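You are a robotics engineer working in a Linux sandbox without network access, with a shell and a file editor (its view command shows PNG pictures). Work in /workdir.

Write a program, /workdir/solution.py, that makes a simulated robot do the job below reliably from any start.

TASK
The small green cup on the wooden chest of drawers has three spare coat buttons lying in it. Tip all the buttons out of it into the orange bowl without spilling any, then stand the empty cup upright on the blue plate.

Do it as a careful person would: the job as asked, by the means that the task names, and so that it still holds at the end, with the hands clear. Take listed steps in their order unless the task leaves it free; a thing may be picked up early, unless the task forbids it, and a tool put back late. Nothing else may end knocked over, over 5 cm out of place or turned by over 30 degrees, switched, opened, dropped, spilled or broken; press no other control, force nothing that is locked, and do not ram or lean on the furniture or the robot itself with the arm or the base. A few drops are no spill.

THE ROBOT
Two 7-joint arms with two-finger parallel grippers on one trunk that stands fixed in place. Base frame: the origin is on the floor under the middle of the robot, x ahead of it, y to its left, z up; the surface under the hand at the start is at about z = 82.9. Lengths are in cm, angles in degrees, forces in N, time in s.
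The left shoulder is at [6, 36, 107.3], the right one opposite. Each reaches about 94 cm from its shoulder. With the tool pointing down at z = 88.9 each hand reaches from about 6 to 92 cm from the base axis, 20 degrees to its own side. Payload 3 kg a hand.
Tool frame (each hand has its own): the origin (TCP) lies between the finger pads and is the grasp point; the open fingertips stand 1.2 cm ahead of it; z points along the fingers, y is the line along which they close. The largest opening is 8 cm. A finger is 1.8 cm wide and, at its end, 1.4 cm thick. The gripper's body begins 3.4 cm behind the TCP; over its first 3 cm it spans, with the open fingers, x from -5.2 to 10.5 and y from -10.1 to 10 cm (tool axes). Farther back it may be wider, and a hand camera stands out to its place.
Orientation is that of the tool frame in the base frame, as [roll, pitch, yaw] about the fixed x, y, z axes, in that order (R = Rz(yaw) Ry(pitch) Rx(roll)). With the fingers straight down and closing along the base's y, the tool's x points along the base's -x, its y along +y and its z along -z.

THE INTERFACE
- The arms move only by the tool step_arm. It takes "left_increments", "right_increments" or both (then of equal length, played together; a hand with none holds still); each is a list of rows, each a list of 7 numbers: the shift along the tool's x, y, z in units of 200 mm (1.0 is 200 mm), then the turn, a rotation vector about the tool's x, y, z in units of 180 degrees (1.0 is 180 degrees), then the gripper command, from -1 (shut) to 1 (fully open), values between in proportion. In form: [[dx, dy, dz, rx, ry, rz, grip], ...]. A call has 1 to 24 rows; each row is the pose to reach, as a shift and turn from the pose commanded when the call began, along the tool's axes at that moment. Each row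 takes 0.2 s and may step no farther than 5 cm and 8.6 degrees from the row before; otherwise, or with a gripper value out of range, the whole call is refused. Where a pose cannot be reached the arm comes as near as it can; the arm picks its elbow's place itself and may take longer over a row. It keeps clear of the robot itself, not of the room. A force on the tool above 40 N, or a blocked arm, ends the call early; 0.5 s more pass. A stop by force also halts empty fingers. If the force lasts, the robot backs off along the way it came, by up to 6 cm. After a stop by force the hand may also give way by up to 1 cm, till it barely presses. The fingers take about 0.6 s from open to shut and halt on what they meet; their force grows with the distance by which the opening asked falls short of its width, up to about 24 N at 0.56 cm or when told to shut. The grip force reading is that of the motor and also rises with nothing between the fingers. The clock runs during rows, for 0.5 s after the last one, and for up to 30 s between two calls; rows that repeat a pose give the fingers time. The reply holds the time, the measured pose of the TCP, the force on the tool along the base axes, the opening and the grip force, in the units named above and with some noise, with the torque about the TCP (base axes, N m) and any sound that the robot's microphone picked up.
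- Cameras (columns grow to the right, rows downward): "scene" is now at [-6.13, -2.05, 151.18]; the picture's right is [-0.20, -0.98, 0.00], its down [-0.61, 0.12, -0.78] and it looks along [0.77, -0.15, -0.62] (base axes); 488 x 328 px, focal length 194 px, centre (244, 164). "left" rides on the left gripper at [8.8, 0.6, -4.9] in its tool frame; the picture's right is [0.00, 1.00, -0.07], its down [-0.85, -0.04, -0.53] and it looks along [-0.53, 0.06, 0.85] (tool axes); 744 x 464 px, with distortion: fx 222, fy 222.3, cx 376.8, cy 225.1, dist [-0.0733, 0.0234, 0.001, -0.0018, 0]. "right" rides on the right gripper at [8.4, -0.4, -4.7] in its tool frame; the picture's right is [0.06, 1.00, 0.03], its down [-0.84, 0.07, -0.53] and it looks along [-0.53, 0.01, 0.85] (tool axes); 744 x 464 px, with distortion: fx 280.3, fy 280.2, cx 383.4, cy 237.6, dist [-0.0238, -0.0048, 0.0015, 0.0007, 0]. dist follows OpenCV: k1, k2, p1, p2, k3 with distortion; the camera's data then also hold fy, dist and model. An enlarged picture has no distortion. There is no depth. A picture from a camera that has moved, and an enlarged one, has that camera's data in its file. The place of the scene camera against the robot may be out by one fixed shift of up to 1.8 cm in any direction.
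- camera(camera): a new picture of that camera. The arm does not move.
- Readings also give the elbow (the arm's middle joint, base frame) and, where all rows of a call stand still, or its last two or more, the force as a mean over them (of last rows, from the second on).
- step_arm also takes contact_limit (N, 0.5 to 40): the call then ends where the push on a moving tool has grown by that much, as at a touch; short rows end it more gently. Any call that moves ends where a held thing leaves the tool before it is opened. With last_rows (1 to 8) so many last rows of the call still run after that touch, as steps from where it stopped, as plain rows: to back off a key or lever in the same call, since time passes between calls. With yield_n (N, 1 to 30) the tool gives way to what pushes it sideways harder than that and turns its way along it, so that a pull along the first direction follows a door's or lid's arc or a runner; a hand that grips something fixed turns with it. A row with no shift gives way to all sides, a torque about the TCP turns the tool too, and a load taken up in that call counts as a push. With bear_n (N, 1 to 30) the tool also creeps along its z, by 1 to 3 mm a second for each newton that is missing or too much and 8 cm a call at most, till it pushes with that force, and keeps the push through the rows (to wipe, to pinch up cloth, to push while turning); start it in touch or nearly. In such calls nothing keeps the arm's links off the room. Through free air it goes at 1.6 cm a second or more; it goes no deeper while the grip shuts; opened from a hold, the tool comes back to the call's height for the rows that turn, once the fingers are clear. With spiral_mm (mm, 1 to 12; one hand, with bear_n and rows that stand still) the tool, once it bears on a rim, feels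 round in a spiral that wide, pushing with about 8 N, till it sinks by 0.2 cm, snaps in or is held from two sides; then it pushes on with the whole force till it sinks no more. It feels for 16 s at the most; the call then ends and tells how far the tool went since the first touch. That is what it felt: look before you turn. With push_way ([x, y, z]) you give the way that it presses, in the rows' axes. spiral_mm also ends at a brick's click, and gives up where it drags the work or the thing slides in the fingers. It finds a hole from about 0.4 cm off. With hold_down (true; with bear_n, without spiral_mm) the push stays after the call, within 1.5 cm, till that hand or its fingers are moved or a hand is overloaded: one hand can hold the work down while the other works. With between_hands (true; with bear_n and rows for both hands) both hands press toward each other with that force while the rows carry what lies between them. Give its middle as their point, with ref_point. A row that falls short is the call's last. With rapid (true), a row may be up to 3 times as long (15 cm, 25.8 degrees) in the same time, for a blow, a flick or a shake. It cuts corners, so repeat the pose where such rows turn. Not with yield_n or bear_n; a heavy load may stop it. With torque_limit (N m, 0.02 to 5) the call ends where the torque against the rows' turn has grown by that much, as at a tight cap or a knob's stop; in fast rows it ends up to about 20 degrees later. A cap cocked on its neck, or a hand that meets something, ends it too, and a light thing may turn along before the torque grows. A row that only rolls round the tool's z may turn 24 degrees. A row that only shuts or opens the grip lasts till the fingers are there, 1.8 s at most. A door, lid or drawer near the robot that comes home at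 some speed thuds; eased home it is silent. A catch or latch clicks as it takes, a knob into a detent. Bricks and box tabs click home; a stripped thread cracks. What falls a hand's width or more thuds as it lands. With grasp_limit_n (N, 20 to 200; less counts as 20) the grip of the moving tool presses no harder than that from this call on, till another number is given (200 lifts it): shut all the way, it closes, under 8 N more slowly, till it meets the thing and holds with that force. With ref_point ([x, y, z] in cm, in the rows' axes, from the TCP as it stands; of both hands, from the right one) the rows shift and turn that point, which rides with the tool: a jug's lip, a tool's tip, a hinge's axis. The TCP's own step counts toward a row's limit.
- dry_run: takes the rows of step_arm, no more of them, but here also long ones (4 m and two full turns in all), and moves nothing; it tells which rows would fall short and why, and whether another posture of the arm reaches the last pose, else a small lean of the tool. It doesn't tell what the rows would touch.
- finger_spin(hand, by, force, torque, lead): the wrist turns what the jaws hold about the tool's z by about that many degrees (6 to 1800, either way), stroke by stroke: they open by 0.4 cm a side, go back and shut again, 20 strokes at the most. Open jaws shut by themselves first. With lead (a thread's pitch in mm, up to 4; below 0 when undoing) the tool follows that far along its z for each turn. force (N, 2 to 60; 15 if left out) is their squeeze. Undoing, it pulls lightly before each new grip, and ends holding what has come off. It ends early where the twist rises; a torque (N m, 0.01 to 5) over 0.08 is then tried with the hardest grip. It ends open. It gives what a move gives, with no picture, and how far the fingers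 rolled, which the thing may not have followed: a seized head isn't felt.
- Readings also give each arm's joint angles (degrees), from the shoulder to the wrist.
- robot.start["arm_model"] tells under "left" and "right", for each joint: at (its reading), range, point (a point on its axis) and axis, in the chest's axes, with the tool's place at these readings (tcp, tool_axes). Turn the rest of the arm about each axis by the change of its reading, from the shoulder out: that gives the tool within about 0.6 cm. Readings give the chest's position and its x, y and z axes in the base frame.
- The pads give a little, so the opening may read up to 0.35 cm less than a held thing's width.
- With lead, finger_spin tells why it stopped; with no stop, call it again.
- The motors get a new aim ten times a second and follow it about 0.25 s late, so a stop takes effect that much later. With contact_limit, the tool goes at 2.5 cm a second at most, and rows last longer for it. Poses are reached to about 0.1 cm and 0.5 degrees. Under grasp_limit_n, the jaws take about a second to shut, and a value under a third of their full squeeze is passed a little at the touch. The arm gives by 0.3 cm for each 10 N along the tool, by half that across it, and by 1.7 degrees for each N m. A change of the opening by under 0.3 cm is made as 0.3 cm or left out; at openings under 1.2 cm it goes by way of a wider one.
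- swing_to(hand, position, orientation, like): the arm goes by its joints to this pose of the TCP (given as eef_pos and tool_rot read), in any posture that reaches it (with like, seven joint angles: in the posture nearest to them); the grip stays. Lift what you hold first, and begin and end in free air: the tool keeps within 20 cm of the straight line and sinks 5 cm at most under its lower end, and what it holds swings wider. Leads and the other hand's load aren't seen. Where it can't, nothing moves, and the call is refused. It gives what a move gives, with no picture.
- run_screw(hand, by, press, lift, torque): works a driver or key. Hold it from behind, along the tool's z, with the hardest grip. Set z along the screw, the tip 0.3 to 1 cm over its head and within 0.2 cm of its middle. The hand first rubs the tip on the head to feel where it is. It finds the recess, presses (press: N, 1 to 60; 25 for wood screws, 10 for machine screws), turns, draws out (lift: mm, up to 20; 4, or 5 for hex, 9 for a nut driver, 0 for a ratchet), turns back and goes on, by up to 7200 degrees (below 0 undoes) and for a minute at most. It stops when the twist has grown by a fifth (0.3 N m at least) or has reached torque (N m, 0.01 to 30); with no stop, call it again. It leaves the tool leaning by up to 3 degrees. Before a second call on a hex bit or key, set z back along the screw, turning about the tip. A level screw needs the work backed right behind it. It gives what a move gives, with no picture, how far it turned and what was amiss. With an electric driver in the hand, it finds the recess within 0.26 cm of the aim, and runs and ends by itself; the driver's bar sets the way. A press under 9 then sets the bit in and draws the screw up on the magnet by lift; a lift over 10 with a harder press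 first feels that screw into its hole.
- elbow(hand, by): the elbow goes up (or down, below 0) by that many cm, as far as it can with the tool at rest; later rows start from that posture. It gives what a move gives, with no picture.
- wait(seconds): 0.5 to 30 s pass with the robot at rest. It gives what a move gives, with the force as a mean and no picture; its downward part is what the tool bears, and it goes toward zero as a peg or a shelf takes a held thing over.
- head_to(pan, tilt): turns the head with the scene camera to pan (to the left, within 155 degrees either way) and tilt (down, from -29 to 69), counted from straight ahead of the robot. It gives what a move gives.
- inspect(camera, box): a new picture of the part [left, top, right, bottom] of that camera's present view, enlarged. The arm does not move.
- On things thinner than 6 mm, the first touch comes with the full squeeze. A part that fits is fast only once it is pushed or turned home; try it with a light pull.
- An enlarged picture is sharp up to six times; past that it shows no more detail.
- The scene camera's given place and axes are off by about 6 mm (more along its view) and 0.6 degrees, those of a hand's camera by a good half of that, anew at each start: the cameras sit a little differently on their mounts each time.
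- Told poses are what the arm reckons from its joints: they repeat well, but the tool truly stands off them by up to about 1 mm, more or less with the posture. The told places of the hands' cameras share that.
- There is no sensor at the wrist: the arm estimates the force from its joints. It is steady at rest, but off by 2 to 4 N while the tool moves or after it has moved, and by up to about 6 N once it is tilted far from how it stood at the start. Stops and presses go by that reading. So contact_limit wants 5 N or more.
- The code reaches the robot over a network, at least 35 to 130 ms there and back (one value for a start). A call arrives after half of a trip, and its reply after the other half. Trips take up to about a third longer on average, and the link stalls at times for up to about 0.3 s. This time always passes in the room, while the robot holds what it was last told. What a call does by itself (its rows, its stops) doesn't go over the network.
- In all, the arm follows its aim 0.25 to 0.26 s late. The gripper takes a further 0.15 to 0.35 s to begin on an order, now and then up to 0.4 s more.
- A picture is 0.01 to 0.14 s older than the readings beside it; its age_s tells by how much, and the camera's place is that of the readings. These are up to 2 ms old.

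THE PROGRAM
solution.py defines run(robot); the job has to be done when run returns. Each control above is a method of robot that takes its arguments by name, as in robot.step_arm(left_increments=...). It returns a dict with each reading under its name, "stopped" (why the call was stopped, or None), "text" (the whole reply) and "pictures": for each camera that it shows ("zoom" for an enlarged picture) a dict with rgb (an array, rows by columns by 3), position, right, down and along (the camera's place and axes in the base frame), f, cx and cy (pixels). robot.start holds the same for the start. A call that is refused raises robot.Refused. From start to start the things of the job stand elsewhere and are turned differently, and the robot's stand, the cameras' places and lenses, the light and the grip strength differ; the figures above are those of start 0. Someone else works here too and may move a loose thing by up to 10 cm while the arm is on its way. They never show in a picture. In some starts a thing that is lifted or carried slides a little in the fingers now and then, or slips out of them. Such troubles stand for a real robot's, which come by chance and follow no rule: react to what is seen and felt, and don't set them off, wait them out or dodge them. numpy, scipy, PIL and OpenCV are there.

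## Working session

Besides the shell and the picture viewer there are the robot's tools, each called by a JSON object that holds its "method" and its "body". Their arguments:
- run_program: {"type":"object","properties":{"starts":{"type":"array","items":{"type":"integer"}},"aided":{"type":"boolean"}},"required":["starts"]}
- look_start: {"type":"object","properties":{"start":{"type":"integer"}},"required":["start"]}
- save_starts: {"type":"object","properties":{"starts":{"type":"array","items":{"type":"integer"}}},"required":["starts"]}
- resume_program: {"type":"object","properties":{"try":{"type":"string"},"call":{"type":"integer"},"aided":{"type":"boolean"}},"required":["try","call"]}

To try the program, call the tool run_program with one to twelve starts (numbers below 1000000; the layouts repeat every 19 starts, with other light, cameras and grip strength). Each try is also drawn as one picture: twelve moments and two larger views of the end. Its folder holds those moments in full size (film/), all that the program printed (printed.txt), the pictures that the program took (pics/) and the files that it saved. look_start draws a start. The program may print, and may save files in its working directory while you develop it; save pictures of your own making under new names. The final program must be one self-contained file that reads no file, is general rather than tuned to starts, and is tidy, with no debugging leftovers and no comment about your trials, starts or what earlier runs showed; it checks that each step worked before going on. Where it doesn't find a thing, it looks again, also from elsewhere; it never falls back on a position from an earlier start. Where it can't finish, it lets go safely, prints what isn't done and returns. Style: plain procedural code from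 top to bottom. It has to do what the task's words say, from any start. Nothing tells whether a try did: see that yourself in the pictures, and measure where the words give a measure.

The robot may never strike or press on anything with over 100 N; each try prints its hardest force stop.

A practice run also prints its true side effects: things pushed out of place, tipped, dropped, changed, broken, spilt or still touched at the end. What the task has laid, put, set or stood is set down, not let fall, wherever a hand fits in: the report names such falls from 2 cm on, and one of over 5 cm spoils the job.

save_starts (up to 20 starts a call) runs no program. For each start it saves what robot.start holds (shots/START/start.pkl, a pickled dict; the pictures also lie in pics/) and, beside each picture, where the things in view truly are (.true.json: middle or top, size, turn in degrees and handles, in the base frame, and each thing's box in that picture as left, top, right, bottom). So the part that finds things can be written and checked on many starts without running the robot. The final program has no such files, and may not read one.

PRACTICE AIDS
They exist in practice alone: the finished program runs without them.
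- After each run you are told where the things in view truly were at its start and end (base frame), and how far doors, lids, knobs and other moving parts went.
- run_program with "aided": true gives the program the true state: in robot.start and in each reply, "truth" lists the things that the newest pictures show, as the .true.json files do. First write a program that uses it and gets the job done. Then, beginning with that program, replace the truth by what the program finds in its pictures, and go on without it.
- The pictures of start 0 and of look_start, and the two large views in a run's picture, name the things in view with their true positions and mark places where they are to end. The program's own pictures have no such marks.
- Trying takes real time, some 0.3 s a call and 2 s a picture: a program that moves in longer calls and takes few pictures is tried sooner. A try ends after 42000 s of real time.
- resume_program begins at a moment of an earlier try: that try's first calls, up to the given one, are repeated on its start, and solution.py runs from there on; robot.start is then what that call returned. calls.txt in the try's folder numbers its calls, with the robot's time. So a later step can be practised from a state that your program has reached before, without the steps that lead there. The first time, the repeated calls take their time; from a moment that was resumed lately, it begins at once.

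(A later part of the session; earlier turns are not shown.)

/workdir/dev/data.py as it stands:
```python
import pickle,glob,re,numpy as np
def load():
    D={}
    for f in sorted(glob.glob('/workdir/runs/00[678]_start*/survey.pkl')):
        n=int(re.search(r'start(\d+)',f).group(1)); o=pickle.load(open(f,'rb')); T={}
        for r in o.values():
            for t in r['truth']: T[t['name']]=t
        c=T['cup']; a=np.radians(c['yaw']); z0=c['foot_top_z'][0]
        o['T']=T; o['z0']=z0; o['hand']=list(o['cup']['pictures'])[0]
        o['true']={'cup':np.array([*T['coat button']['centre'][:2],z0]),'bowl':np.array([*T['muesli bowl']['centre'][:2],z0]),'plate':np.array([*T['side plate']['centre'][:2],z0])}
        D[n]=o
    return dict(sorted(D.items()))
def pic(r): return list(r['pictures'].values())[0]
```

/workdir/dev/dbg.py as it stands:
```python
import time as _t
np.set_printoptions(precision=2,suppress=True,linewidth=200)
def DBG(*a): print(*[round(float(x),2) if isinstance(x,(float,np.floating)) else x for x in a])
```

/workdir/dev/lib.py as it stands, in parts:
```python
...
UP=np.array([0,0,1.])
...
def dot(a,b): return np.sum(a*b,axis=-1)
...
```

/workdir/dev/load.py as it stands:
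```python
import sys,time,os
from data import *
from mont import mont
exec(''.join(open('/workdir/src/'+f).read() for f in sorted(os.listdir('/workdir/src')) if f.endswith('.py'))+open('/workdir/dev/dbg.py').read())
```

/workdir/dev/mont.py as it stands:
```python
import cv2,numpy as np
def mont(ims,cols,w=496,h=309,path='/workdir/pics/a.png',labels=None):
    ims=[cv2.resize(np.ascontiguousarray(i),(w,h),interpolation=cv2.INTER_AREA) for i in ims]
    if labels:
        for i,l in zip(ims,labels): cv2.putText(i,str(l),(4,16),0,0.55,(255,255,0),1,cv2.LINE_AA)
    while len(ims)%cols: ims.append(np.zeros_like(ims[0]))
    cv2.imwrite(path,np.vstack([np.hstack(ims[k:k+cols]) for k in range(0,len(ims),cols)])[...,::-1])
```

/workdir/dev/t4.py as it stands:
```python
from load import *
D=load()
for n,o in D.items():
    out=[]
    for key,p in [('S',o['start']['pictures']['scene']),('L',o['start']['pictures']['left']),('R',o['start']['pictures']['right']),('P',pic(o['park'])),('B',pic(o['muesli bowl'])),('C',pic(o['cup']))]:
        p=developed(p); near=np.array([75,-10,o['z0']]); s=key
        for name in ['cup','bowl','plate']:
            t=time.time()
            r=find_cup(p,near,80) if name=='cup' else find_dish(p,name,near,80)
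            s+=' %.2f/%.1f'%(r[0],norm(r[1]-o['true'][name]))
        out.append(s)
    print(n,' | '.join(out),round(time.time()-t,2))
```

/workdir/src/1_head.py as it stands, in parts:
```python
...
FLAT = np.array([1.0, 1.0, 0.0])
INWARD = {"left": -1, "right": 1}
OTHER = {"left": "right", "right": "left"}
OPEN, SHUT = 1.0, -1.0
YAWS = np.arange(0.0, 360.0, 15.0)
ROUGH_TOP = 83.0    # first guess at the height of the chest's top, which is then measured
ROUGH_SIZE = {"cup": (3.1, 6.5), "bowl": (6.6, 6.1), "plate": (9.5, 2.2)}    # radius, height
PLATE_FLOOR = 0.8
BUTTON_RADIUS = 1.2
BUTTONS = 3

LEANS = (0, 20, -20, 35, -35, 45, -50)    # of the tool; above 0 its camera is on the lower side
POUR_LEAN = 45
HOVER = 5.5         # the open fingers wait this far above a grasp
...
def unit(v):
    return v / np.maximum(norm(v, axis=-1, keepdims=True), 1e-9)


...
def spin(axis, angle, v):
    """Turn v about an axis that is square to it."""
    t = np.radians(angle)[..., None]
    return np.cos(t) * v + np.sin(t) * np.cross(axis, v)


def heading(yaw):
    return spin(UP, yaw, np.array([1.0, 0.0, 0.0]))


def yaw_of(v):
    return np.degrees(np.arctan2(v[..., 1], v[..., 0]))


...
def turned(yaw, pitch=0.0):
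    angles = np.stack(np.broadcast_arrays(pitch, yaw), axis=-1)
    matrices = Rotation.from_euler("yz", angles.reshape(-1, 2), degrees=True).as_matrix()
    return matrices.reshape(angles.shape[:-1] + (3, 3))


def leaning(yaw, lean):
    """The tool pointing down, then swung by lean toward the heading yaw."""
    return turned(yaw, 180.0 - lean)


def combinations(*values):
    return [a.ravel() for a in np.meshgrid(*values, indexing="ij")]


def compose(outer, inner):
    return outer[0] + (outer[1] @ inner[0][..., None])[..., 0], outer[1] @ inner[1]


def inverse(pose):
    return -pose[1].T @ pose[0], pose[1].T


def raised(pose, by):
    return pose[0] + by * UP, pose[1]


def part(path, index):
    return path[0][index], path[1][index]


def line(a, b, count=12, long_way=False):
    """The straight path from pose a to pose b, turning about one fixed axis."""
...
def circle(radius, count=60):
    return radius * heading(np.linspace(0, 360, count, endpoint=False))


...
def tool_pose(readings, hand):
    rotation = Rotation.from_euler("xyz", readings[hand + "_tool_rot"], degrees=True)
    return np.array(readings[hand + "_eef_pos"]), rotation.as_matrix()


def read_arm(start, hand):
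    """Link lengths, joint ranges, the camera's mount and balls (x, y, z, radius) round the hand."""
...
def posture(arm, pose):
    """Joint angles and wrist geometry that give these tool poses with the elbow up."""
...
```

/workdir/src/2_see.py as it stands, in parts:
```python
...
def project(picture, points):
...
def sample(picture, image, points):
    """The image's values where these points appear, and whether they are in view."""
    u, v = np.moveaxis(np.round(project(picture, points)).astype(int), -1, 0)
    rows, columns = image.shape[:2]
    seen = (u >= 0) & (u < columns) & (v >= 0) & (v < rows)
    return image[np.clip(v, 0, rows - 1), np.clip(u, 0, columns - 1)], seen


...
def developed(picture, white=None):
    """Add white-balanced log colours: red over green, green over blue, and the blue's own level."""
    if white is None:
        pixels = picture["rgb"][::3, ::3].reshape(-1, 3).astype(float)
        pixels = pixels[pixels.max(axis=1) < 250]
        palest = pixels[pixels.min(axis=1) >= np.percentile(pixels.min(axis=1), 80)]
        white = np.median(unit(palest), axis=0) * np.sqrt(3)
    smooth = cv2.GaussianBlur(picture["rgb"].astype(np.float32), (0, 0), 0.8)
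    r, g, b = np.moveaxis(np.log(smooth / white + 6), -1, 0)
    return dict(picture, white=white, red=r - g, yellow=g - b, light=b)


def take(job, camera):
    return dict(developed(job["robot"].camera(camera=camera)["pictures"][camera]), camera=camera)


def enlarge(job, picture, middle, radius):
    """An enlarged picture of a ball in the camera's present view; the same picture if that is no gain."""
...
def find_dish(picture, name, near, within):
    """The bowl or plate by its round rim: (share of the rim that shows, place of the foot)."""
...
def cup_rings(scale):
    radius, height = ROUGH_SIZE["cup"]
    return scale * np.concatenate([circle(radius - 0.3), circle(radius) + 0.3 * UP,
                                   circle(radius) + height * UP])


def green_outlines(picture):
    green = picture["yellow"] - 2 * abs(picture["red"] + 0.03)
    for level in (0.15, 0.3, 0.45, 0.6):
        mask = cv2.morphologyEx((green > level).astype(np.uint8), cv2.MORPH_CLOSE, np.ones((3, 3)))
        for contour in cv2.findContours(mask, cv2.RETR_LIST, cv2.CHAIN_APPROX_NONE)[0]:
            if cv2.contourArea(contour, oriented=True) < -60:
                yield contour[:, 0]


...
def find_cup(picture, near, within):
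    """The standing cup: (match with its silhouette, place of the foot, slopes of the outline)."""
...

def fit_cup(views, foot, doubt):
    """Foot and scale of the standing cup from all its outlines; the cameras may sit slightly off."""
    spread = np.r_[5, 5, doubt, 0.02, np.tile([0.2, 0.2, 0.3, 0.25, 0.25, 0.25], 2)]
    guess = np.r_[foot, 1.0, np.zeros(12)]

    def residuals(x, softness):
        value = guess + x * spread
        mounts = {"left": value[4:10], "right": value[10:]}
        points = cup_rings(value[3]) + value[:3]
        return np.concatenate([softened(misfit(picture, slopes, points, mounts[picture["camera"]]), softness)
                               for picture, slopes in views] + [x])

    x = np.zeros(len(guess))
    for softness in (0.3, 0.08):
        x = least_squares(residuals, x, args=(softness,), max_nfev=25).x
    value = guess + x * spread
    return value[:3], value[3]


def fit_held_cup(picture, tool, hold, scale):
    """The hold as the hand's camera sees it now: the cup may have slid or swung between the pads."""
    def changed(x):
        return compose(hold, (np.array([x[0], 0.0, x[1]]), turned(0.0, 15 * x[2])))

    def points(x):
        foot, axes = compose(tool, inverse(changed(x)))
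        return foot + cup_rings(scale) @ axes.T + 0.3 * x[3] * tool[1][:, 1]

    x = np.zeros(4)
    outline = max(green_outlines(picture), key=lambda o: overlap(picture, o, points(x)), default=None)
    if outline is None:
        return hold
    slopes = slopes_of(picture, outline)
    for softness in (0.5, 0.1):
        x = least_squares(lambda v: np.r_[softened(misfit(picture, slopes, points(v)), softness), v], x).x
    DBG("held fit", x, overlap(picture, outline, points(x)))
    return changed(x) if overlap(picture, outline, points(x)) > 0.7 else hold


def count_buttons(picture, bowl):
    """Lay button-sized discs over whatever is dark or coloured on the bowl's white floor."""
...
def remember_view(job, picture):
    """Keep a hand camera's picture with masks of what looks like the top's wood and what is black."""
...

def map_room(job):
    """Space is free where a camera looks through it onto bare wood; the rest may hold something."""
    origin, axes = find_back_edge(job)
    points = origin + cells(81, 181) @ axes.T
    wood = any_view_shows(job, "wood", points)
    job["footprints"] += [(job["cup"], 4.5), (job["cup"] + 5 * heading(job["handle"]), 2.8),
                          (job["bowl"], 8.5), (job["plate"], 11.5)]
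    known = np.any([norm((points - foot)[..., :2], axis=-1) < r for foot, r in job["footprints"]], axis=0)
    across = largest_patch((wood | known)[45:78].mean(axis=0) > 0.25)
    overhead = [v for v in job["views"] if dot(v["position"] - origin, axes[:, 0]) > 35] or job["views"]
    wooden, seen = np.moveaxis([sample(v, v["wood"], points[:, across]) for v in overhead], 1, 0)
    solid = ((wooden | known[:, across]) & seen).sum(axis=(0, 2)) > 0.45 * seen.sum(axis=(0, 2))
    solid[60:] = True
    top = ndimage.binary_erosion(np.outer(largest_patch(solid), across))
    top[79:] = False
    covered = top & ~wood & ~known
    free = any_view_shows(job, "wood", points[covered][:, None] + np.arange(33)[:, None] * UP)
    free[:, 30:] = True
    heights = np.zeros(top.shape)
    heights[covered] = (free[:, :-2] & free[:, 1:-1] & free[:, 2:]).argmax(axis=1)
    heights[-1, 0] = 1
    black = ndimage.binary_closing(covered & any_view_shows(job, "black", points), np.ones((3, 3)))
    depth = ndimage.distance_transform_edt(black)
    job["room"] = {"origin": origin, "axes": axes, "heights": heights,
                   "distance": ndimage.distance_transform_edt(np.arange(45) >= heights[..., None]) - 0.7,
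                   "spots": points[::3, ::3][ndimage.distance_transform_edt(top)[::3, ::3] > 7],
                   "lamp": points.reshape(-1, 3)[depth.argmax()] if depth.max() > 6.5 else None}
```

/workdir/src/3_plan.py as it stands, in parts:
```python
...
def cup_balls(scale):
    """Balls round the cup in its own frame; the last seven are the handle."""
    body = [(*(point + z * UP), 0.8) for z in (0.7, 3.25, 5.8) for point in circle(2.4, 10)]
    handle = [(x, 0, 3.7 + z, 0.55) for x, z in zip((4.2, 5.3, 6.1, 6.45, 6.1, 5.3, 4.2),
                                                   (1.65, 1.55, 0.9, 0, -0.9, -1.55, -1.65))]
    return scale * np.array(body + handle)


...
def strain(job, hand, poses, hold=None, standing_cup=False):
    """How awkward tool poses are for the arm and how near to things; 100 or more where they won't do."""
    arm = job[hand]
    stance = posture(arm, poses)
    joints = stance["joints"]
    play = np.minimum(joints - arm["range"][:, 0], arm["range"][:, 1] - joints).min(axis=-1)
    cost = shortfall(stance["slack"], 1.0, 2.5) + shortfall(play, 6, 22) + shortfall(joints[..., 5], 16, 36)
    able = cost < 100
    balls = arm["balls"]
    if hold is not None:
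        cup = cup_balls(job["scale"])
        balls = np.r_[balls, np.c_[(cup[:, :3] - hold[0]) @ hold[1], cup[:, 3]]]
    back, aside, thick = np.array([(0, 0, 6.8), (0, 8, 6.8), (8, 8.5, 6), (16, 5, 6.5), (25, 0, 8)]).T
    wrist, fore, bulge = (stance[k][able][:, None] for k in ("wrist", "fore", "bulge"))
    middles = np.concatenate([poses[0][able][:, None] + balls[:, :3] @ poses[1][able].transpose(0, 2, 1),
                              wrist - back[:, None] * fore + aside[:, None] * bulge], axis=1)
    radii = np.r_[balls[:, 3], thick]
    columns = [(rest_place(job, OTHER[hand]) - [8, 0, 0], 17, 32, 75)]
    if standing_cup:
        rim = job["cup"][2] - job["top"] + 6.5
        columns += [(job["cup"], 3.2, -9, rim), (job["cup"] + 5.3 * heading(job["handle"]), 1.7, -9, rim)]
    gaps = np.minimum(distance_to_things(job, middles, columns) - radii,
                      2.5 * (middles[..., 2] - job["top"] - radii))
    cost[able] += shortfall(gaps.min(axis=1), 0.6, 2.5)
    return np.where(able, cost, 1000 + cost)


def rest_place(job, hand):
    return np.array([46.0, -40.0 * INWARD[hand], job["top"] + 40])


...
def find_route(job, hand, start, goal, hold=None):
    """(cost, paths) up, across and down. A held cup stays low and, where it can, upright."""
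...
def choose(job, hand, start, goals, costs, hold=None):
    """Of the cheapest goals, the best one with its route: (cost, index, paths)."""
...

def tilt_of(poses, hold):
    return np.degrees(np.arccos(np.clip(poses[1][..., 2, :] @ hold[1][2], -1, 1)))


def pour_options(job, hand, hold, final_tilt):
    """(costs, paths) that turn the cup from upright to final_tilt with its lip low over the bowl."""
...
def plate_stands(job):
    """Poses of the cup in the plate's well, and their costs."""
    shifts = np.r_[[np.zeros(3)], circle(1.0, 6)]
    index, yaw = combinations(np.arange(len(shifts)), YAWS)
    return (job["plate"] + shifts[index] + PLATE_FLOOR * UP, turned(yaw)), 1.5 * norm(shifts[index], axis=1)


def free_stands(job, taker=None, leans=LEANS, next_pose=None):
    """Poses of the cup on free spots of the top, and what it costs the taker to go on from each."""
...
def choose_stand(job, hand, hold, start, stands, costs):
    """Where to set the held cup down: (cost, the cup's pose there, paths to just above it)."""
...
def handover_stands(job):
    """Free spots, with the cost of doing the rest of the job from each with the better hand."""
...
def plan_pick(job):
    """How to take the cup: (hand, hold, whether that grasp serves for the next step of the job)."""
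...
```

```bash
cd /workdir/dev && sed -i "s/pic(o\['park'\])/pic(o.get('park',o['cup']))/" t4.py && python t4.py
```

```text
0 S 0.89/1.4 0.71/1.2 1.00/1.9 | L 0.86/45.9 0.88/0.8 1.00/1.3 | R 0.88/1.1 0.85/1.0 1.00/0.7 | P 0.84/1.0 0.71/0.9 1.00/0.9 | B 0.86/0.4 1.00/0.2 0.81/0.6 | C 0.85/0.4 1.00/0.5 1.00/0.7 0.07
1 S 0.90/1.4 1.00/1.2 0.85/2.6 | L 0.92/0.2 1.00/0.4 0.96/1.6 | R 0.86/0.7 1.00/0.3 1.00/0.3 | P 0.84/0.6 0.98/0.3 1.00/0.2 | B 0.82/0.1 0.96/0.2 1.00/0.5 | C 0.83/0.1 1.00/0.2 0.54/0.9 0.07
2 S 0.92/0.9 0.69/1.3 1.00/0.2 | L 0.93/0.6 0.81/0.7 0.29/1.6 | R 0.78/0.1 0.94/0.5 1.00/0.5 | P 0.87/0.4 1.00/0.4 0.65/1.1 | B 0.85/0.5 0.98/0.4 1.00/0.5 | C 0.87/0.4 1.00/0.4 0.65/1.1 0.07
3 S 0.81/2.4 1.00/2.1 0.85/3.0 | L 0.81/0.2 1.00/0.1 1.00/0.9 | R 0.88/0.6 1.00/0.4 1.00/0.3 | P 0.84/0.5 1.00/0.4 1.00/0.6 | B 0.87/0.5 1.00/0.4 1.00/0.7 | C 0.85/0.2 1.00/0.4 1.00/0.9 0.07
4 S 0.83/3.2 0.98/2.5 1.00/1.6 | L 0.84/0.7 0.98/0.5 1.00/1.9 | R 0.90/0.6 0.98/0.4 1.00/0.4 | P 0.89/0.5 0.94/0.4 1.00/0.6 | B 0.88/0.8 1.00/0.7 1.00/0.2 | C 0.82/0.7 1.00/0.8 0.35/0.4 0.09
5 S 0.96/1.2 1.00/1.1 1.00/1.8 | L 0.94/0.3 1.00/0.4 1.00/0.1 | R 0.87/0.7 1.00/0.3 1.00/0.3 | P 0.86/0.2 0.75/0.1 1.00/0.1 | B 0.85/0.5 0.96/0.3 1.00/0.1 | C 0.86/0.2 0.75/0.1 1.00/0.1 0.07
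6 S 0.95/0.3 0.96/0.7 0.77/1.4 | L 0.93/0.4 1.00/0.6 1.00/1.4 | R 0.95/0.2 1.00/0.4 1.00/0.6 | P 0.96/0.2 0.98/0.3 1.00/0.6 | B 0.96/0.3 1.00/0.5 0.56/0.2 | C 0.87/0.3 0.69/0.5 1.00/0.6 0.07
7 S 0.81/0.5 1.00/0.9 0.98/0.9 | L 0.82/0.5 0.98/0.5 1.00/0.4 | R 0.93/0.9 1.00/0.7 1.00/0.9 | P 0.95/0.9 1.00/0.7 1.00/1.2 | B 0.89/0.1 1.00/0.4 1.00/0.6 | C 0.87/0.1 0.96/0.4 0.33/1.2 0.08
8 S 0.89/1.1 1.00/1.4 1.00/0.9 | L 0.89/0.6 0.98/0.3 1.00/1.4 | R 0.86/1.0 1.00/0.6 1.00/1.2 | P 0.85/1.4 1.00/1.1 1.00/1.6 | B 0.86/0.4 0.98/0.4 1.00/0.7 | C 0.83/0.5 1.00/0.7 0.56/0.4 0.06
9 S 0.85/2.3 1.00/2.2 1.00/2.1 | L 0.94/0.4 1.00/0.7 1.00/0.5 | R 0.78/0.4 1.00/0.3 1.00/0.1 | P 0.82/0.4 0.96/0.6 1.00/0.2 | B 0.82/0.1 1.00/0.7 0.79/1.2 | C 0.86/0.3 0.90/0.7 0.31/1.7 0.06
10 S 0.88/1.7 1.00/2.0 0.65/1.1 | L 0.85/0.6 1.00/0.7 1.00/0.1 | R 0.93/0.9 1.00/0.3 1.00/0.1 | P 0.84/0.3 0.98/0.8 0.21/1.2 | B 0.88/0.5 0.94/0.4 1.00/0.6 | C 0.84/0.3 0.98/0.8 0.21/1.2 0.06
11 S 0.81/2.2 0.69/2.0 1.00/1.8 | L 0.83/0.3 1.00/0.7 1.00/0.3 | R 0.94/0.4 1.00/0.3 1.00/0.0 | P 0.96/0.4 0.31/0.1 1.00/0.0 | B 0.83/0.6 1.00/0.3 1.00/0.6 | C 0.86/0.3 1.00/0.2 1.00/0.9 0.08
12 S 0.82/3.1 0.50/28.6 1.00/1.7 | L 0.85/0.4 0.62/0.6 1.00/0.4 | R 0.82/0.7 0.58/0.9 1.00/0.8 | P 0.82/0.9 0.44/1.1 1.00/0.8 | B 0.89/0.6 0.96/0.6 0.81/0.2 | C 0.86/0.4 0.90/0.3 0.90/0.1 0.07
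13 S 0.89/3.1 1.00/2.3 0.85/1.4 | L 0.88/0.2 1.00/0.4 1.00/0.9 | R 0.81/1.4 1.00/0.6 1.00/0.7 | P 0.81/1.6 1.00/0.9 1.00/1.1 | B 0.81/0.2 1.00/0.1 1.00/0.1 | C 0.84/0.3 1.00/0.7 0.40/0.4 0.07
14 S 0.82/0.4 1.00/0.5 1.00/1.0 | L 0.83/0.4 1.00/0.4 1.00/1.1 | R 0.94/0.6 0.75/0.5 1.00/0.4 | P 0.96/0.7 0.52/0.7 1.00/0.6 | B 0.91/0.2 0.98/0.2 0.81/0.2 | C 0.85/0.1 1.00/0.2 1.00/0.1 0.07
15 S 0.92/1.5 1.00/1.8 0.96/0.6 | L 0.90/0.7 1.00/0.4 1.00/1.4 | R 0.89/0.5 1.00/0.0 1.00/0.4 | P 0.79/0.7 1.00/0.3 1.00/0.4 | B 0.83/0.4 0.98/0.3 1.00/0.9 | C 0.88/0.2 1.00/0.3 0.33/1.4 0.07
16 S 0.70/1.9 1.00/0.9 0.90/1.7 | L 0.81/0.5 1.00/0.4 1.00/1.0 | R 0.90/0.9 1.00/0.4 1.00/0.4 | P 0.83/1.1 1.00/0.4 1.00/0.1 | B 0.86/0.5 1.00/0.4 0.54/0.3 | C 0.83/0.5 1.00/0.3 0.00/112.9 0.07
17 S 0.89/1.5 1.00/1.4 0.77/1.5 | L 0.89/0.5 1.00/0.5 1.00/1.2 | R 0.78/0.7 0.94/0.1 1.00/0.2 | P 0.76/0.9 1.00/0.1 1.00/0.6 | B 0.81/0.2 0.98/0.1 1.00/0.6 | C 0.87/0.3 1.00/0.4 0.35/1.0 0.07
18 S 0.83/2.7 0.69/2.5 0.75/3.8 | L 0.82/0.7 1.00/1.0 1.00/1.2 | R 0.84/0.5 1.00/0.6 1.00/0.4 | P 0.85/0.7 0.79/0.5 1.00/0.4 | B 0.88/0.3 1.00/0.5 0.75/0.9 | C 0.93/0.5 0.81/0.8 0.40/1.5 0.07
21 S 0.94/1.5 0.67/1.5 0.94/2.3 | L 0.91/0.6 0.73/0.7 1.00/1.3 | R 0.79/0.1 0.96/0.3 1.00/0.4 | P 0.95/0.9 0.31/69.3 0.21/83.9 | B 0.86/0.1 1.00/0.1 1.00/0.2 | C 0.86/0.0 1.00/0.1 1.00/0.9 0.07
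24 S 0.93/1.3 1.00/1.8 0.54/0.9 | L 0.91/0.5 1.00/1.0 1.00/1.7 | R 0.81/0.5 0.58/0.6 1.00/0.4 | P 0.82/0.5 1.00/0.4 1.00/1.1 | B 0.86/0.4 1.00/0.1 1.00/1.4 | C 0.83/0.1 1.00/0.6 0.85/1.4 0.07
```

```bash
cd /workdir/dev && cat > t5.py <<'E'
from load import *
D=load()
ims=[]
for n,cam,name in [(0,'left','cup'),(12,'scene','bowl'),(12,'left','bowl'),(12,'right','bowl')]:
    o=D[n];p=developed(o['start']['pictures'][cam]); near=np.array([75,-10,o['z0']])
    r=find_cup(p,near,80) if name=='cup' else find_dish(p,name,near,80)
    im=p['rgb'].copy(); u=project(p,r[1]+3*UP); print(r[:2],u); cv2.circle(im,tuple(int(x) for x in u),18,(255,0,255),1); ims.append(im)
mont(ims,2,744,464)
E
python t5.py
```

```text
(np.float64(0.8622270742358079), array([ 46.2 , -28.97,  82.9 ])) [31.49 87.76]
(np.float64(0.5), array([92.5, 11.4, 82. ])) [146.32 179.22]
(np.float64(0.625), array([ 92.2, -17.4,  82. ])) [248.4  267.04]
(np.float64(0.5833333333333334), array([ 91.3, -18. ,  82. ])) [427.05 284.01]
```

View /workdir/pics/a.png

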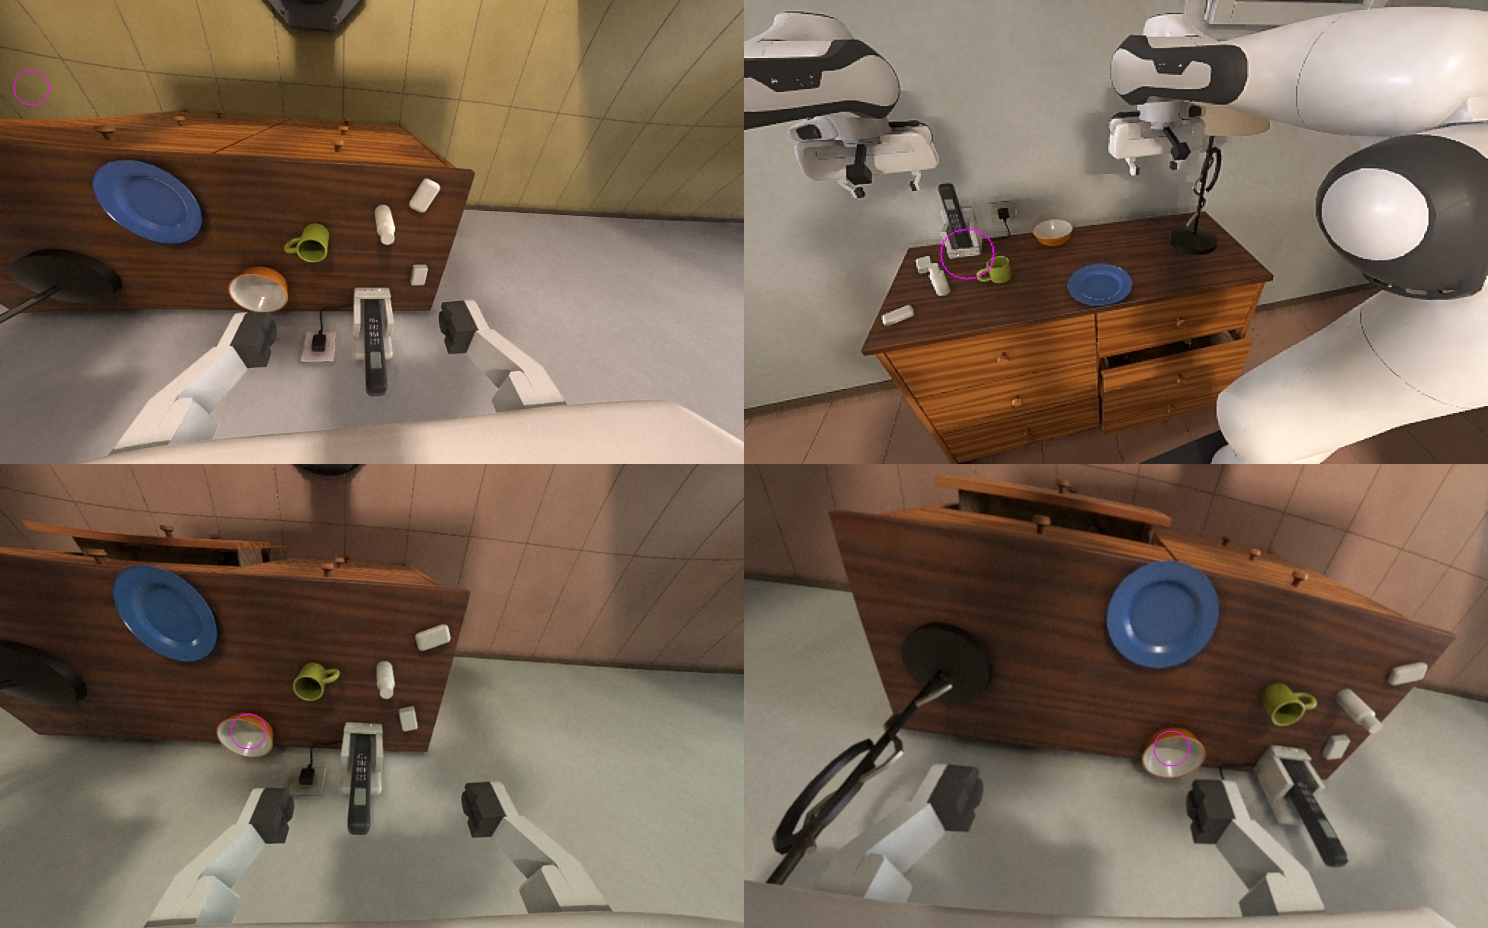

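```bash
cd /workdir && python - <<'E'
import re
def sub(f,a,b):
    s=open(f).read(); assert s.count(a)==1,(f,a,s.count(a)); open(f,'w').write(s.replace(a,b))
f='src/2_see.py'
sub(f,'''    """Add white-balanced log colours: red over green, green over blue, and the blue's own level."""''','''    """Add white-balanced log colours: red over green, green over blue, the blue's level, the cup's hue."""''')
sub(f,"red=r - g, yellow=g - b, light=b)","red=r - g, yellow=g - b, light=b, green=g - b - 2 * abs(r - g + 0.03))")
sub(f,'''    green = picture["yellow"] - 2 * abs(picture["red"] + 0.03)
''','')
sub(f,'(green > level)','(picture["green"] > level)')
sub(f,'''def fit_held_cup(''','''def find_handle(pictures, foot):
    """The heading at which the handle's outer bow falls on green in all pictures."""
    yaws = np.arange(0.0, 360.0, 2.0)
    points = foot + cup_balls(1.0)[-6:-1, :3] @ turned(yaws).transpose(0, 2, 1)
    green = [np.clip(sample(picture, picture["green"], points)[0], 0, 0.4) for picture in pictures]
    return yaws[ndimage.gaussian_filter1d(np.mean(green, axis=(0, 2)), 2, mode="wrap").argmax()]


def fit_held_cup(''')
sub(f,'''    job["footprints"] += [(job["cup"], 4.5), (job["cup"] + 5 * heading(job["handle"]), 2.8),
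                          (job["bowl"], 8.5), (job["plate"], 11.5)]
    known = np.any([norm((points - foot)[..., :2], axis=-1) < r for foot, r in job["footprints"]], axis=0)
''','''    footprints = [(job["cup"], 4.5), (job["cup"] + 5 * heading(job["handle"]), 2.8),
                  (job["bowl"], 8.5), (job["plate"], 11.5)]
    known = np.any([norm((points - foot)[..., :2], axis=-1) < r for foot, r in footprints], axis=0)
''')
f='src/3_plan.py'
sub(f,'''def rest_place(job, hand):
    return np.array([46.0, -40.0 * INWARD[hand], job["top"] + 40])
''','''def rest_pose(job, hand):
    """Out of the other arm's way and off the wall, with the camera on the dishes."""
    place, room = np.array([46.0, -40.0 * INWARD[hand], job["top"] + 40]), job["room"]
    place -= max(dot(place - room["origin"], room["axes"][:, 0]) - 56, 0) * room["axes"][:, 0]
    return place, leaning(yaw_of((job["bowl"] + job["plate"]) / 2 - place), 15.0)
''')
sub(f,"(rest_place(job, OTHER[hand]) - [8, 0, 0], 17, 32, 75)","(rest_pose(job, OTHER[hand])[0] - [8, 0, 0], 17, 32, 75)")
E
cd dev && cat > t6.py <<'E'
from load import *
D=load()
for n,o in D.items():
    ps=[dict(developed(o['start']['pictures'][h]),camera=h) for h in INWARD]
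    foot=o['true']['cup']*FLAT+83*UP
    views=[]
    for p in ps:
        m,f,s=find_cup(p,foot,6); views.append((p,s))
    t=time.time();f0,s0=fit_cup(views,foot,1.5); h0=find_handle(ps,f0)
    for k in ['muesli bowl','cup']:
        w=developed(pic(o[k]))['white']; p=dict(developed(pic(o[k+'/cup']),w),camera=o['hand']); m,f,s=find_cup(p,f0,6); views.append((p,s))
    f1,s1=fit_cup(views,foot,1.5); h1=find_handle([v[0] for v in views],f1); h2=find_handle([views[-1][0]],f1)
    e=lambda h:(h-o['T']['cup']['yaw']+180)%360-180
    DBG(n,f0-o['true']['cup'],s0,e(h0),'|',f1-o['true']['cup'],s1,e(h1),e(h2),time.time()-t)
E
python t6.py
```

```text
0 [ 0.66  0.04 -0.73] 1.01 -2.0 | [ 0.08 -0.05 -0.29] 1.0 -2.0 -2.0 0.56
1 [-0.12  0.58  0.66] 0.98 -3.0 | [0.08 0.13 0.17] 1.0 -1.0 -1.0 0.69
2 [ 0.19  0.45 -0.02] 1.02 6.0 | [-0.02  0.29  0.33] 0.99 0.0 -2.0 0.66
3 [-0.08  0.2   0.56] 1.0 -4.0 | [-0.1   0.18  0.47] 0.99 -2.0 0.0 0.83
4 [ 0.18 -0.01 -0.57] 0.97 -1.0 | [ 0.25 -0.22 -0.14] 1.0 1.0 -1.0 0.77
5 [-0.15  0.15  0.8 ] 0.98 -3.0 | [-0.05  0.11  0.74] 0.97 -1.0 -1.0 0.68
6 [ 0.01  0.31 -0.07] 1.01 0.0 | [0.   0.1  0.15] 1.0 0.0 -2.0 0.59
7 [-0.32 -0.15  0.5 ] 1.01 -3.0 | [ 0.07 -0.1   0.26] 1.01 -3.0 -1.0 0.58
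8 [-0.52  0.26 -0.05] 1.03 3.0 | [ 0.09 -0.05 -0.22] 1.03 3.0 5.0 0.61
9 [-0.13 -0.08  0.42] 0.99 2.0 | [-0.28  0.1   0.55] 1.0 0.0 2.0 0.78
10 [-0.19 -0.36  0.58] 0.98 0.0 | [-0.06 -0.09  0.65] 0.99 0.0 0.0 0.87
11 [ 0.31 -0.14  0.15] 1.0 -3.0 | [0.09 0.1  0.29] 1.0 1.0 1.0 0.62
12 [ 0.43 -0.07 -0.27] 1.01 2.0 | [-0.05  0.04  0.  ] 1.0 4.0 4.0 0.72
13 [ 0.33  0.21 -0.54] 1.01 0.0 | [0.08 0.02 0.17] 0.99 -2.0 -2.0 0.94
14 [ 0.02  0.13 -0.07] 1.02 -2.0 | [ 0.09  0.1  -0.04] 1.01 0.0 0.0 0.55
15 [ 0.28  0.45 -0.01] 1.0 0.0 | [0.19 0.22 0.22] 1.0 2.0 2.0 0.63
16 [-1.13 -0.5   1.1 ] 1.0 -7.0 | [ 0.03 -0.08  0.16] 1.02 -3.0 -3.0 0.8
17 [0.06 0.3  0.14] 0.99 2.0 | [0.16 0.01 0.28] 1.0 2.0 2.0 0.57
18 [ 0.46  0.37 -0.96] 0.98 -1.0 | [-0.07  0.18 -0.1 ] 0.99 -1.0 -1.0 0.67
21 [ 0.15  0.23 -0.14] 1.0 2.0 | [0.01 0.06 0.14] 0.99 0.0 0.0 0.64
24 [ 0.3   0.25 -0.06] 1.03 -3.0 | [ 0.08 -0.12 -0.33] 1.03 1.0 1.0 0.58
```

```bash
cd /workdir && cat > src/4_run.py <<'E'
# ---------------------------------------------------------------- moving

def now(job, hand):
    return tool_pose(job["readings"], hand)


def hold_of(job, hand):
    return job["hold"] if job["holder"] == hand else None


def play(job, hand, poses, **options):
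    """One call of step_arm through these poses; returns why it was stopped, or None."""
    place, rotation = now(job, hand)
    rows = np.c_[(poses[0] - place) @ rotation / 20,
                 Rotation.from_matrix(rotation.T @ poses[1]).as_rotvec() / np.pi,
                 np.full(len(poses[0]), SHUT if job["holder"] == hand else OPEN)]
    job["readings"] = job["robot"].step_arm(**{hand + "_increments": rows.tolist()}, **options)
    NOTE(job, hand)
    return job["readings"]["stopped"]


def check_grip(job):
    if job["holder"] and abs(job["readings"][job["holder"] + "_width"] - 2 * ROUGH_SIZE["cup"][0]) > 1.0:
        job["holder"] = None
        raise RuntimeError("the cup is not between the fingers")


def follow(job, hand, paths, pace=1.0, **options):
    """Move along the paths, easing in and out. Only with a contact_limit is a stop no fault: it is returned."""
    places, rotations = (np.concatenate([[now(job, hand)[k]]] + [path[k] for path in paths]) for k in (0, 1))
    turns = Rotation.from_matrix(rotations)
    efforts = np.maximum(norm(np.diff(places, axis=0), axis=1) / 3,
                         np.degrees((turns[:-1].inv() * turns[1:]).magnitude()) / 7)
    marks = np.r_[0, np.cumsum(efforts + 1e-6)]
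    index = np.arange(int(marks[-1] / pace) + 3)
    speeds = np.minimum(np.minimum(index, index[::-1]) + 1, 3)
    times = marks[-1] * (np.cumsum(speeds) / speeds.sum())
    poses = np.stack([np.interp(times, marks, k) for k in places.T], axis=1), Slerp(marks, turns)(times).as_matrix()
    for rows in np.array_split(index, 1 + index[-1] // 24):
        stopped = play(job, hand, part(poses, rows), **options)
        check_grip(job)
        if stopped and "contact_limit" in options:
            return stopped
        if stopped or norm(now(job, hand)[0] - poses[0][rows[-1]]) > 2.0:
            raise RuntimeError(stopped or "the arm fell short of its aim")
    return None


def go_to(job, hand, goal):
    cost, paths = find_route(job, hand, now(job, hand), goal, hold_of(job, hand))
    if cost >= 100:
        raise RuntimeError("there is no clear way for the arm")
    follow(job, hand, paths)


def set_fingers(job, hand, holder):
    job["holder"] = holder
    play(job, hand, line(now(job, hand), now(job, hand), 4))


def park(job, hand):
    if norm(now(job, hand)[0] - rest_pose(job, hand)[0]) > 4:
        go_to(job, hand, rest_pose(job, hand))


def look_from_above(job, hand, name):
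    """Bring the hand's camera over a thing: (picture, enlarged picture of the thing)."""
    park(job, OTHER[hand])
    hold = hold_of(job, hand)
    poses, costs = viewpoints(job, hand, job[name], hold)
    paths = choose(job, hand, now(job, hand), poses, costs, hold)[2]
    if paths is not None:
        follow(job, hand, paths)
    picture = take(job, hand)
    return picture, enlarge(job, picture, job[name] + 3 * UP, ROUGH_SIZE[name][0] + 7)


# ---------------------------------------------------------------- the steps of the job

def find_things(job):
    """Rough places of cup, bowl and plate; while one is missing, the head and hands look from elsewhere."""
    for pan in (None, 0, -35, 35):
        if pan is not None:
            job["readings"] = job["robot"].head_to(pan=pan, tilt=40)
            for hand, side in INWARD.items():
                place = spin(UP, pan / 3, np.array([46.0, -24.0 * side, 0.0])) + (job["top"] + 44) * UP
                follow(job, hand, [line(now(job, hand), (place, leaning(pan, 0.0)))])
        pictures = [take(job, camera) for camera in ("left", "right", "scene")]
        found = {name: locate(pictures, name, np.array([70.0, 0.0, job["top"]])) for name in ROUGH_SIZE}
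        missing = [name for name, place in found.items() if place is None]
        if not missing:
            job.update(found)
            job["cup"][2] += PLATE_FLOOR * stands_on_plate(job)
            return pictures
    raise RuntimeError("not found: " + ", ".join(missing))


def stands_on_plate(job):
    return norm((job["cup"] - job["plate"])[:2]) < 3.5


def measure_cup(job, pictures, tolerance):
    """Refine the cup's place and handle with more pictures, and with them the height of the top."""
    sightings = [(picture, *find_cup(picture, job["cup"], 13)) for picture in pictures]
    DBG("  cup sightings", [(round(m, 2), round(norm(f - job["cup"]), 2)) for _, m, f, _ in sightings])
    views = [(picture, slopes) for picture, match, foot, slopes in sightings
             if match > 0.65 and norm(foot - job["cup"]) < tolerance]
    if not views:
        raise RuntimeError("the cup is no longer where it was")
    job["cup views"] += views
    foot, job["scale"] = fit_cup(job["cup views"], job["cup"])
    job["top"] += foot[2] - job["cup"][2]
    job["bowl"][2] = job["plate"][2] = job["top"]
    job["cup"], job["handle"] = foot, find_handle([picture for picture, _ in job["cup views"]], foot)


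def survey(job):
    """Find the three things, look at each from above and map the top."""
    job["views"], job["cup views"] = [], []
    *pictures, scene = find_things(job)
    measure_cup(job, pictures, 4.0)
    map_room(job, pictures)
    for name in ("plate", "bowl", "cup"):
        picture, enlarged = look_from_above(job, "left" if job[name][1] > 0 else "right", name)
        if name == "cup":
            measure_cup(job, [enlarged], 2.5)
        else:
            share, place = find_dish(picture, name, job[name], 14)
            if share < 0.5 or norm(place - job[name]) > 3.5:
                raise RuntimeError(f"the {name} is no longer where it was")
            job[name] = place
        map_room(job, [picture])
    job["scene error"] = np.median([sight(scene, name, job[name], 6)[1] - job[name] for name in ROUGH_SIZE], axis=0)
    TRUTH(job, "survey")


def dish_moved(job, hand, name):
    """Look at the bowl or plate past the working arm; True if it now stands elsewhere."""
    sightings = []
    for camera, error in ((OTHER[hand], 0), ("scene", job["scene error"])):
        share, place = find_dish(take(job, camera), name, job[name], 15)
        sightings.append((share, place - error))
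    DBG("  recheck", name, [(round(s, 2), (p - job[name])[:2]) for s, p in sightings])
    share, place = max(sightings, key=lambda sighting: sighting[0])
    if share < 0.35:
        raise RuntimeError(f"the {name} is not in view")
    moved = norm(place - job[name]) > 2.0
    if moved:
        job[name] = place
    return moved


def cup_slid(job, hand):
    """Look at the cup in the fingers and bring the hold up to date; True if it has changed much."""
    before, job["hold"] = job["hold"], fit_held_cup(take(job, hand), now(job, hand), job["hold"], job["scale"])
    shift, turn = compose(job["hold"], inverse(before))
    rings = cup_rings(job["scale"])
    TRUTH(job, "held")
    return norm(rings @ turn.T + shift - rings, axis=1).max() > 0.6


def pick_up(job, hand, hold):
    park(job, OTHER[hand])
    go_to(job, hand, raised(compose((job["cup"], turned(job["handle"])), hold), HOVER))
    measure_cup(job, [take(job, hand)], 1.5)
    map_room(job, [])
    TRUTH(job, "hover")
    grasp = compose((job["cup"], turned(job["handle"])), hold)
    follow(job, hand, [line(now(job, hand), raised(grasp, 4))], 0.5)
    if follow(job, hand, [line(now(job, hand), grasp)], 0.15, contact_limit=8):
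        raise RuntimeError("the hand touched something on its way down to the cup")
    job["hold"] = hold
    set_fingers(job, hand, holder=hand)
    check_grip(job)
    follow(job, hand, [line(now(job, hand), raised(grasp, 1.5))], 0.2)
    cup_slid(job, hand)


def pour(job, hand):
    """Carry the cup over the bowl, tip it slowly and count what has arrived."""
    for _ in range(4):
        costs, paths = pour_options(job, hand, job["hold"], job["tilt"])
        _, index, route = choose(job, hand, now(job, hand), part(paths, np.s_[:, 0]), costs, job["hold"])
        if route is None:
            return
        DBG("  pour cost", _, costs[index])
        follow(job, hand, route, 0.7)
        if not (dish_moved(job, hand, "bowl") | cup_slid(job, hand)):
            break
    else:
        return
    path = part(paths, index)
    steep = tilt_of(path, job["hold"]) > 90
    follow(job, hand, [part(path, ~steep)], 0.8)
    DBG(dish_moved(job, hand, "bowl"), cup_slid(job, hand))
    follow(job, hand, [part(path, steep)], 0.33)
    job["readings"] = job["robot"].wait(seconds=1.0)
    DBG(cup_slid(job, hand))
    back = part(path, np.s_[::-1])
    follow(job, hand, [part(back, tilt_of(back, job["hold"]) > 45)])
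    count = count_buttons(look_from_above(job, hand, "bowl")[1], job["bowl"])
    DBG("  buttons", count)
    job["poured"] = True


def set_down(job, hand, on_plate):
    """Stand the cup on the plate or on a free spot; False if this hold cannot get there."""
    for _ in range(4):
        stands = plate_stands(job) if on_plate else handover_stands(job)
        _, stand, route = choose_stand(job, hand, job["hold"], now(job, hand), *stands)
        if route is None:
            return False
        DBG("  stand cost", _, stand[0])
        follow(job, hand, route, 0.7)
        if not ((on_plate and dish_moved(job, hand, "plate")) | cup_slid(job, hand)):
            lower_and_release(job, hand, stand)
            return True
    return False


def lower_and_release(job, hand, stand):
    goal = compose(stand, job["hold"])
    follow(job, hand, [line(now(job, hand), raised(goal, 1.8))], 0.3)
    touched = follow(job, hand, [line(now(job, hand), raised(goal, -1.5))], 0.07, contact_limit=6)
    DBG("  touch", touched, now(job, hand)[0] - goal[0])
    if not touched:
        raise RuntimeError("the cup found no support")
    set_fingers(job, hand, holder=None)
    job["cup"], job["handle"] = stand[0].copy(), yaw_of(stand[1][:, 0])
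    follow(job, hand, [line(now(job, hand), raised(now(job, hand), HOVER + 1))], 0.4)


def let_go(job):
    """After a fault: put the cup down if it is held, and draw both hands back."""
    hand = job["holder"]
    if hand:
        _, stand, route = choose_stand(job, hand, job["hold"], now(job, hand), *free_stands(job))
        if route is not None:
            follow(job, hand, route, 0.7)
            lower_and_release(job, hand, stand)
    for hand in INWARD:
        if now(job, hand)[0][2] < job["top"] + 20:
            set_fingers(job, hand, holder=None)
            follow(job, hand, [line(now(job, hand), raised(now(job, hand), 8))], 0.5)
        if job["room"]:
            park(job, hand)


def handle_cup(job):
    """Take the cup once and do as much of the job as that grasp allows."""
    hand, hold, direct = plan_pick(job)
    pick_up(job, hand, hold)
    if direct and not job["poured"]:
        pour(job, hand)
    if not (direct and job["poured"] and set_down(job, hand, on_plate=True)):
        if not set_down(job, hand, on_plate=False):
            raise RuntimeError("there is no spot from which to go on with the cup")
    park(job, hand)


def run(robot):
    job = {"robot": robot, "readings": robot.start, "top": ROUGH_TOP, "room": None,
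           "holder": None, "poured": False, "tilt": 142}
    job.update({hand: read_arm(robot.start, hand) for hand in INWARD})
    for _ in range(ROUNDS):
        try:
            let_go(job)
            survey(job)
            if job["poured"] and stands_on_plate(job):
                let_go(job)
                print("Done: the buttons are in the bowl and the cup stands on the plate.")
                return
            handle_cup(job)
        except (RuntimeError, robot.Refused) as trouble:
            print("Trouble:", trouble)
    print("Not done")
E
python - <<'E'
def sub(f,a,b):
    s=open(f).read(); assert s.count(a)==1,(f,a,s.count(a)); open(f,'w').write(s.replace(a,b))
f='/workdir/src/2_see.py'
sub(f,'def fit_cup(views, foot, doubt):','''def sight(picture, name, near, within):
    return find_cup(picture, near, within)[:2] if name == "cup" else find_dish(picture, name, near, within)


def locate(pictures, name, near):
    """The place at which the pictures agree best on seeing this thing; None unless two of them do."""
    most, place = 1.05, None
    for _, guess in [sight(picture, name, near, 90) for picture in pictures]:
        scores, places = map(np.array, zip(*[sight(picture, name, guess, 6) for picture in pictures]))
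        scores[scores < (0.65 if name == "cup" else 0.4)] = 0
        if scores.sum() > most:
            distances = norm([picture["position"] - guess for picture in pictures], axis=1)
            most, place = scores.sum(), np.average(places, axis=0, weights=(scores / distances) ** 4)
    return place


def fit_cup(views, foot):''')
sub(f,'np.r_[5, 5, doubt,','np.r_[5, 5, 1.5,')
sub(f,'''def map_room(job):
    """Space is free where a camera looks through it onto bare wood; the rest may hold something."""
''','''def map_room(job, pictures):
    """Space is free where a camera looks through it onto bare wood; the rest may hold something."""
    for picture in pictures:
        remember_view(job, picture)
''')
f='/workdir/src/3_plan.py'
sub(f,'def tilt_of(','''def viewpoints(job, hand, target, hold):
    """Tool poses that look down on the target, and their costs. A held cup hides half of the picture."""
    arm = job[hand]
    height, best_pitch = (42, -32) if hold is None else (30, -4)
    yaw, lean, back = combinations(YAWS, best_pitch + np.array([0, -10, 10]), np.arange(0, 31, 2.5))
    rotations = leaning(yaw, lean)
    offsets = height * UP + back[:, None] * unit((arm["shoulder"] - target) * FLAT)
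    poses = target + offsets - rotations @ arm["lens"][0], rotations
    pitch = np.degrees(np.arctan2(dot(-offsets, rotations[..., 0]), dot(-offsets, rotations[..., 2])))
    return poses, 0.3 * back + 0.02 * (pitch - best_pitch) ** 2 + strain(job, hand, poses, hold)


def tilt_of(''')
sub('/workdir/src/1_head.py','BUTTONS = 3\n','BUTTONS = 3\nROUNDS = 7\n')
E
cat > dev/dbg.py <<'E'


import time as _t, pickle as _p
np.set_printoptions(precision=2,suppress=True,linewidth=200,legacy='1.25')
_LOG=[]; _PICS=[]; _T={}; _JOB={}
def DBG(*a):
    s=' '.join(str(round(float(x),2) if isinstance(x,(float,np.floating)) else x) for x in a)
    if _JOB: _LOG.append(s)
    else: print(s)
def NOTE(job,hand):
    r=job['readings']; t=r['text']; heard=[l for l in t.splitlines() if 'heard' in l]
    q=np.array(r[hand+'_joint angles']); m=posture(job[hand],now(job,hand))['joints']
    DBG('      t',r['time'],hand[0],np.array(r[hand+'_eef_pos']),'w',r[hand+'_width'],r[hand+'_grasp_force'],'F',np.array(r[hand+'_wrist_force']),'q',q.round().astype(int),'dq',abs(q-m).max().round(),r['stopped'] or '',*heard)
def TRUTH(job,what):
    if not _T: DBG('  est',what,*[job[k] for k in ROUGH_SIZE],job['handle'],job['scale']); return
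    c=_T['cup']
    if what=='held':
        foot,ax=compose(now(job,job['holder']),inverse(job['hold']))
        DBG('  err held',foot+ax@[1.95,0,3.25]-c['centre'],'hold',job['hold'][0],'lean',np.degrees(np.arctan2(-job['hold'][1][2,0],-job['hold'][1][2,2]))); return
    cup=np.array([*(np.array(c['centre'])-1.95*heading(np.array(c['yaw'])))[:2],c['foot_top_z'][0]])
    DBG('  err',what,'cup',job['cup']-cup,(job['handle']-c['yaw']+180)%360-180,job['scale'],'bowl',(job['bowl']-_T['muesli bowl']['centre'])[:2],'plate',(job['plate']-_T['side plate']['centre'])[:2])
class _Robot:
    def __init__(s,r): s.r=r
    def __getattr__(s,k):
        v=getattr(s.r,k)
        if k not in('camera','inspect'): return v
        def f(**kw):
            import sys
            r=v(**kw); fr=sys._getframe(1); names=[]
            while fr and len(names)<5: names.append(fr.f_code.co_name); fr=fr.f_back
            job=sys._getframe(1).f_locals.get('job')
            for t in r.get('truth') or []: _T[t['name']]=t
            p=dict(list(r['pictures'].values())[0]); p['rgb']=cv2.imencode('.png',p['rgb'])[1]
            _PICS.append(dict(kind=k,camera=kw['camera'],stack=names,pic=p,truth=r.get('truth'),readings={a:b for a,b in job['readings'].items() if a not in('pictures','truth','arm_model')},job=__import__('copy').deepcopy({a:b for a,b in job.items() if a in('cup','bowl','plate','top','handle','scale','hold','holder','poured','scene error')})))
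            DBG('      pic',len(_PICS)-1,k,kw['camera'],[n for n in names[1:] if n[0]!='<'][:2])
            return r
        return f
if 'run' in globals():
    _run=run; _print=print
    def print(*a):
        _print(*a)
        if _JOB: DBG(*a)
    def run(robot):
        _JOB['on']=1
        try: _run(_Robot(robot))
        finally:
            open('log.txt','w').write('\n'.join(_LOG)+'\n'); _p.dump(dict(start=robot.start,pics=_PICS),open('pics.pkl','wb'))
E
cat > build.sh <<'E'
#!/bin/bash
cd /workdir
if [ "$1" = final ]; then cat src/*.py | grep -vE '^\s*(DBG|NOTE|TRUTH)\(' > solution.py; else cat src/*.py dev/dbg.py > solution.py; fi
python -m py_compile solution.py && wc -l solution.py
E
chmod +x build.sh; ./build.sh; df -h /workdir | tail -1; python -c "import numpy;print(numpy.__version__)"
```

```text
1098 solution.py
/dev/vda        252G  1.8G   80G   3% /
2.3.5
```

{"method": "run_program", "body": {"starts": [1], "aided": true}}

```text
start 1: the program ran to its end; ended at 128 s after 65 calls; force stops 0; side effects: none; picture: runs/009_start1/film.png
truly, at the start (base frame, cm): cup middle [65.6, 16.3, 86.7], turned -23.0 degrees; muesli bowl middle [65.1, -1.2, 86.5], turned 5.0 degrees; coat button middle [63.9, 17.0, 85.3], turned -43.0 degrees; side plate middle [86.7, -25.1, 84.6], turned -102.0 degrees; hand cream bottle middle [72.0, 31.3, 88.7], turned 162.0 degrees; earphone case middle [62.2, 35.5, 84.5], turned 180.0 degrees; cordless phone middle [95.6, 22.5, 97.4], turned -89.0 degrees; travel adapter middle [87.0, 32.3, 84.6], turned -177.0 degrees
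truly, at the end (base frame, cm): cup middle [88.2, -24.3, 87.2], turned 28.0 degrees; muesli bowl middle [65.1, -1.2, 86.5], turned 5.0 degrees; coat button middle [63.3, -0.9, 84.3], turned -168.0 degrees; coat button middle [67.1, 0.3, 84.3], turned 114.0 degrees; coat button middle [64.5, 1.2, 84.3], turned 137.0 degrees; side plate middle [86.7, -25.1, 84.6], turned -102.0 degrees; earphone case middle [62.2, 35.5, 84.5], turned 180.0 degrees; hand cream bottle middle [72.0, 31.3, 88.7], turned 162.0 degrees
truly, parts that move: top left pine drawer slides from 0 (shut) to 314 (open) mm: -0 at the start, -0 to -0 on the way, -0 at the end; top right pine drawer slides from 0 (shut) to 314 (open) mm: 0 at the start, 0 to 0 on the way, 0 at the end
Done: the buttons are in the bowl and the cup stands on the plate.
```

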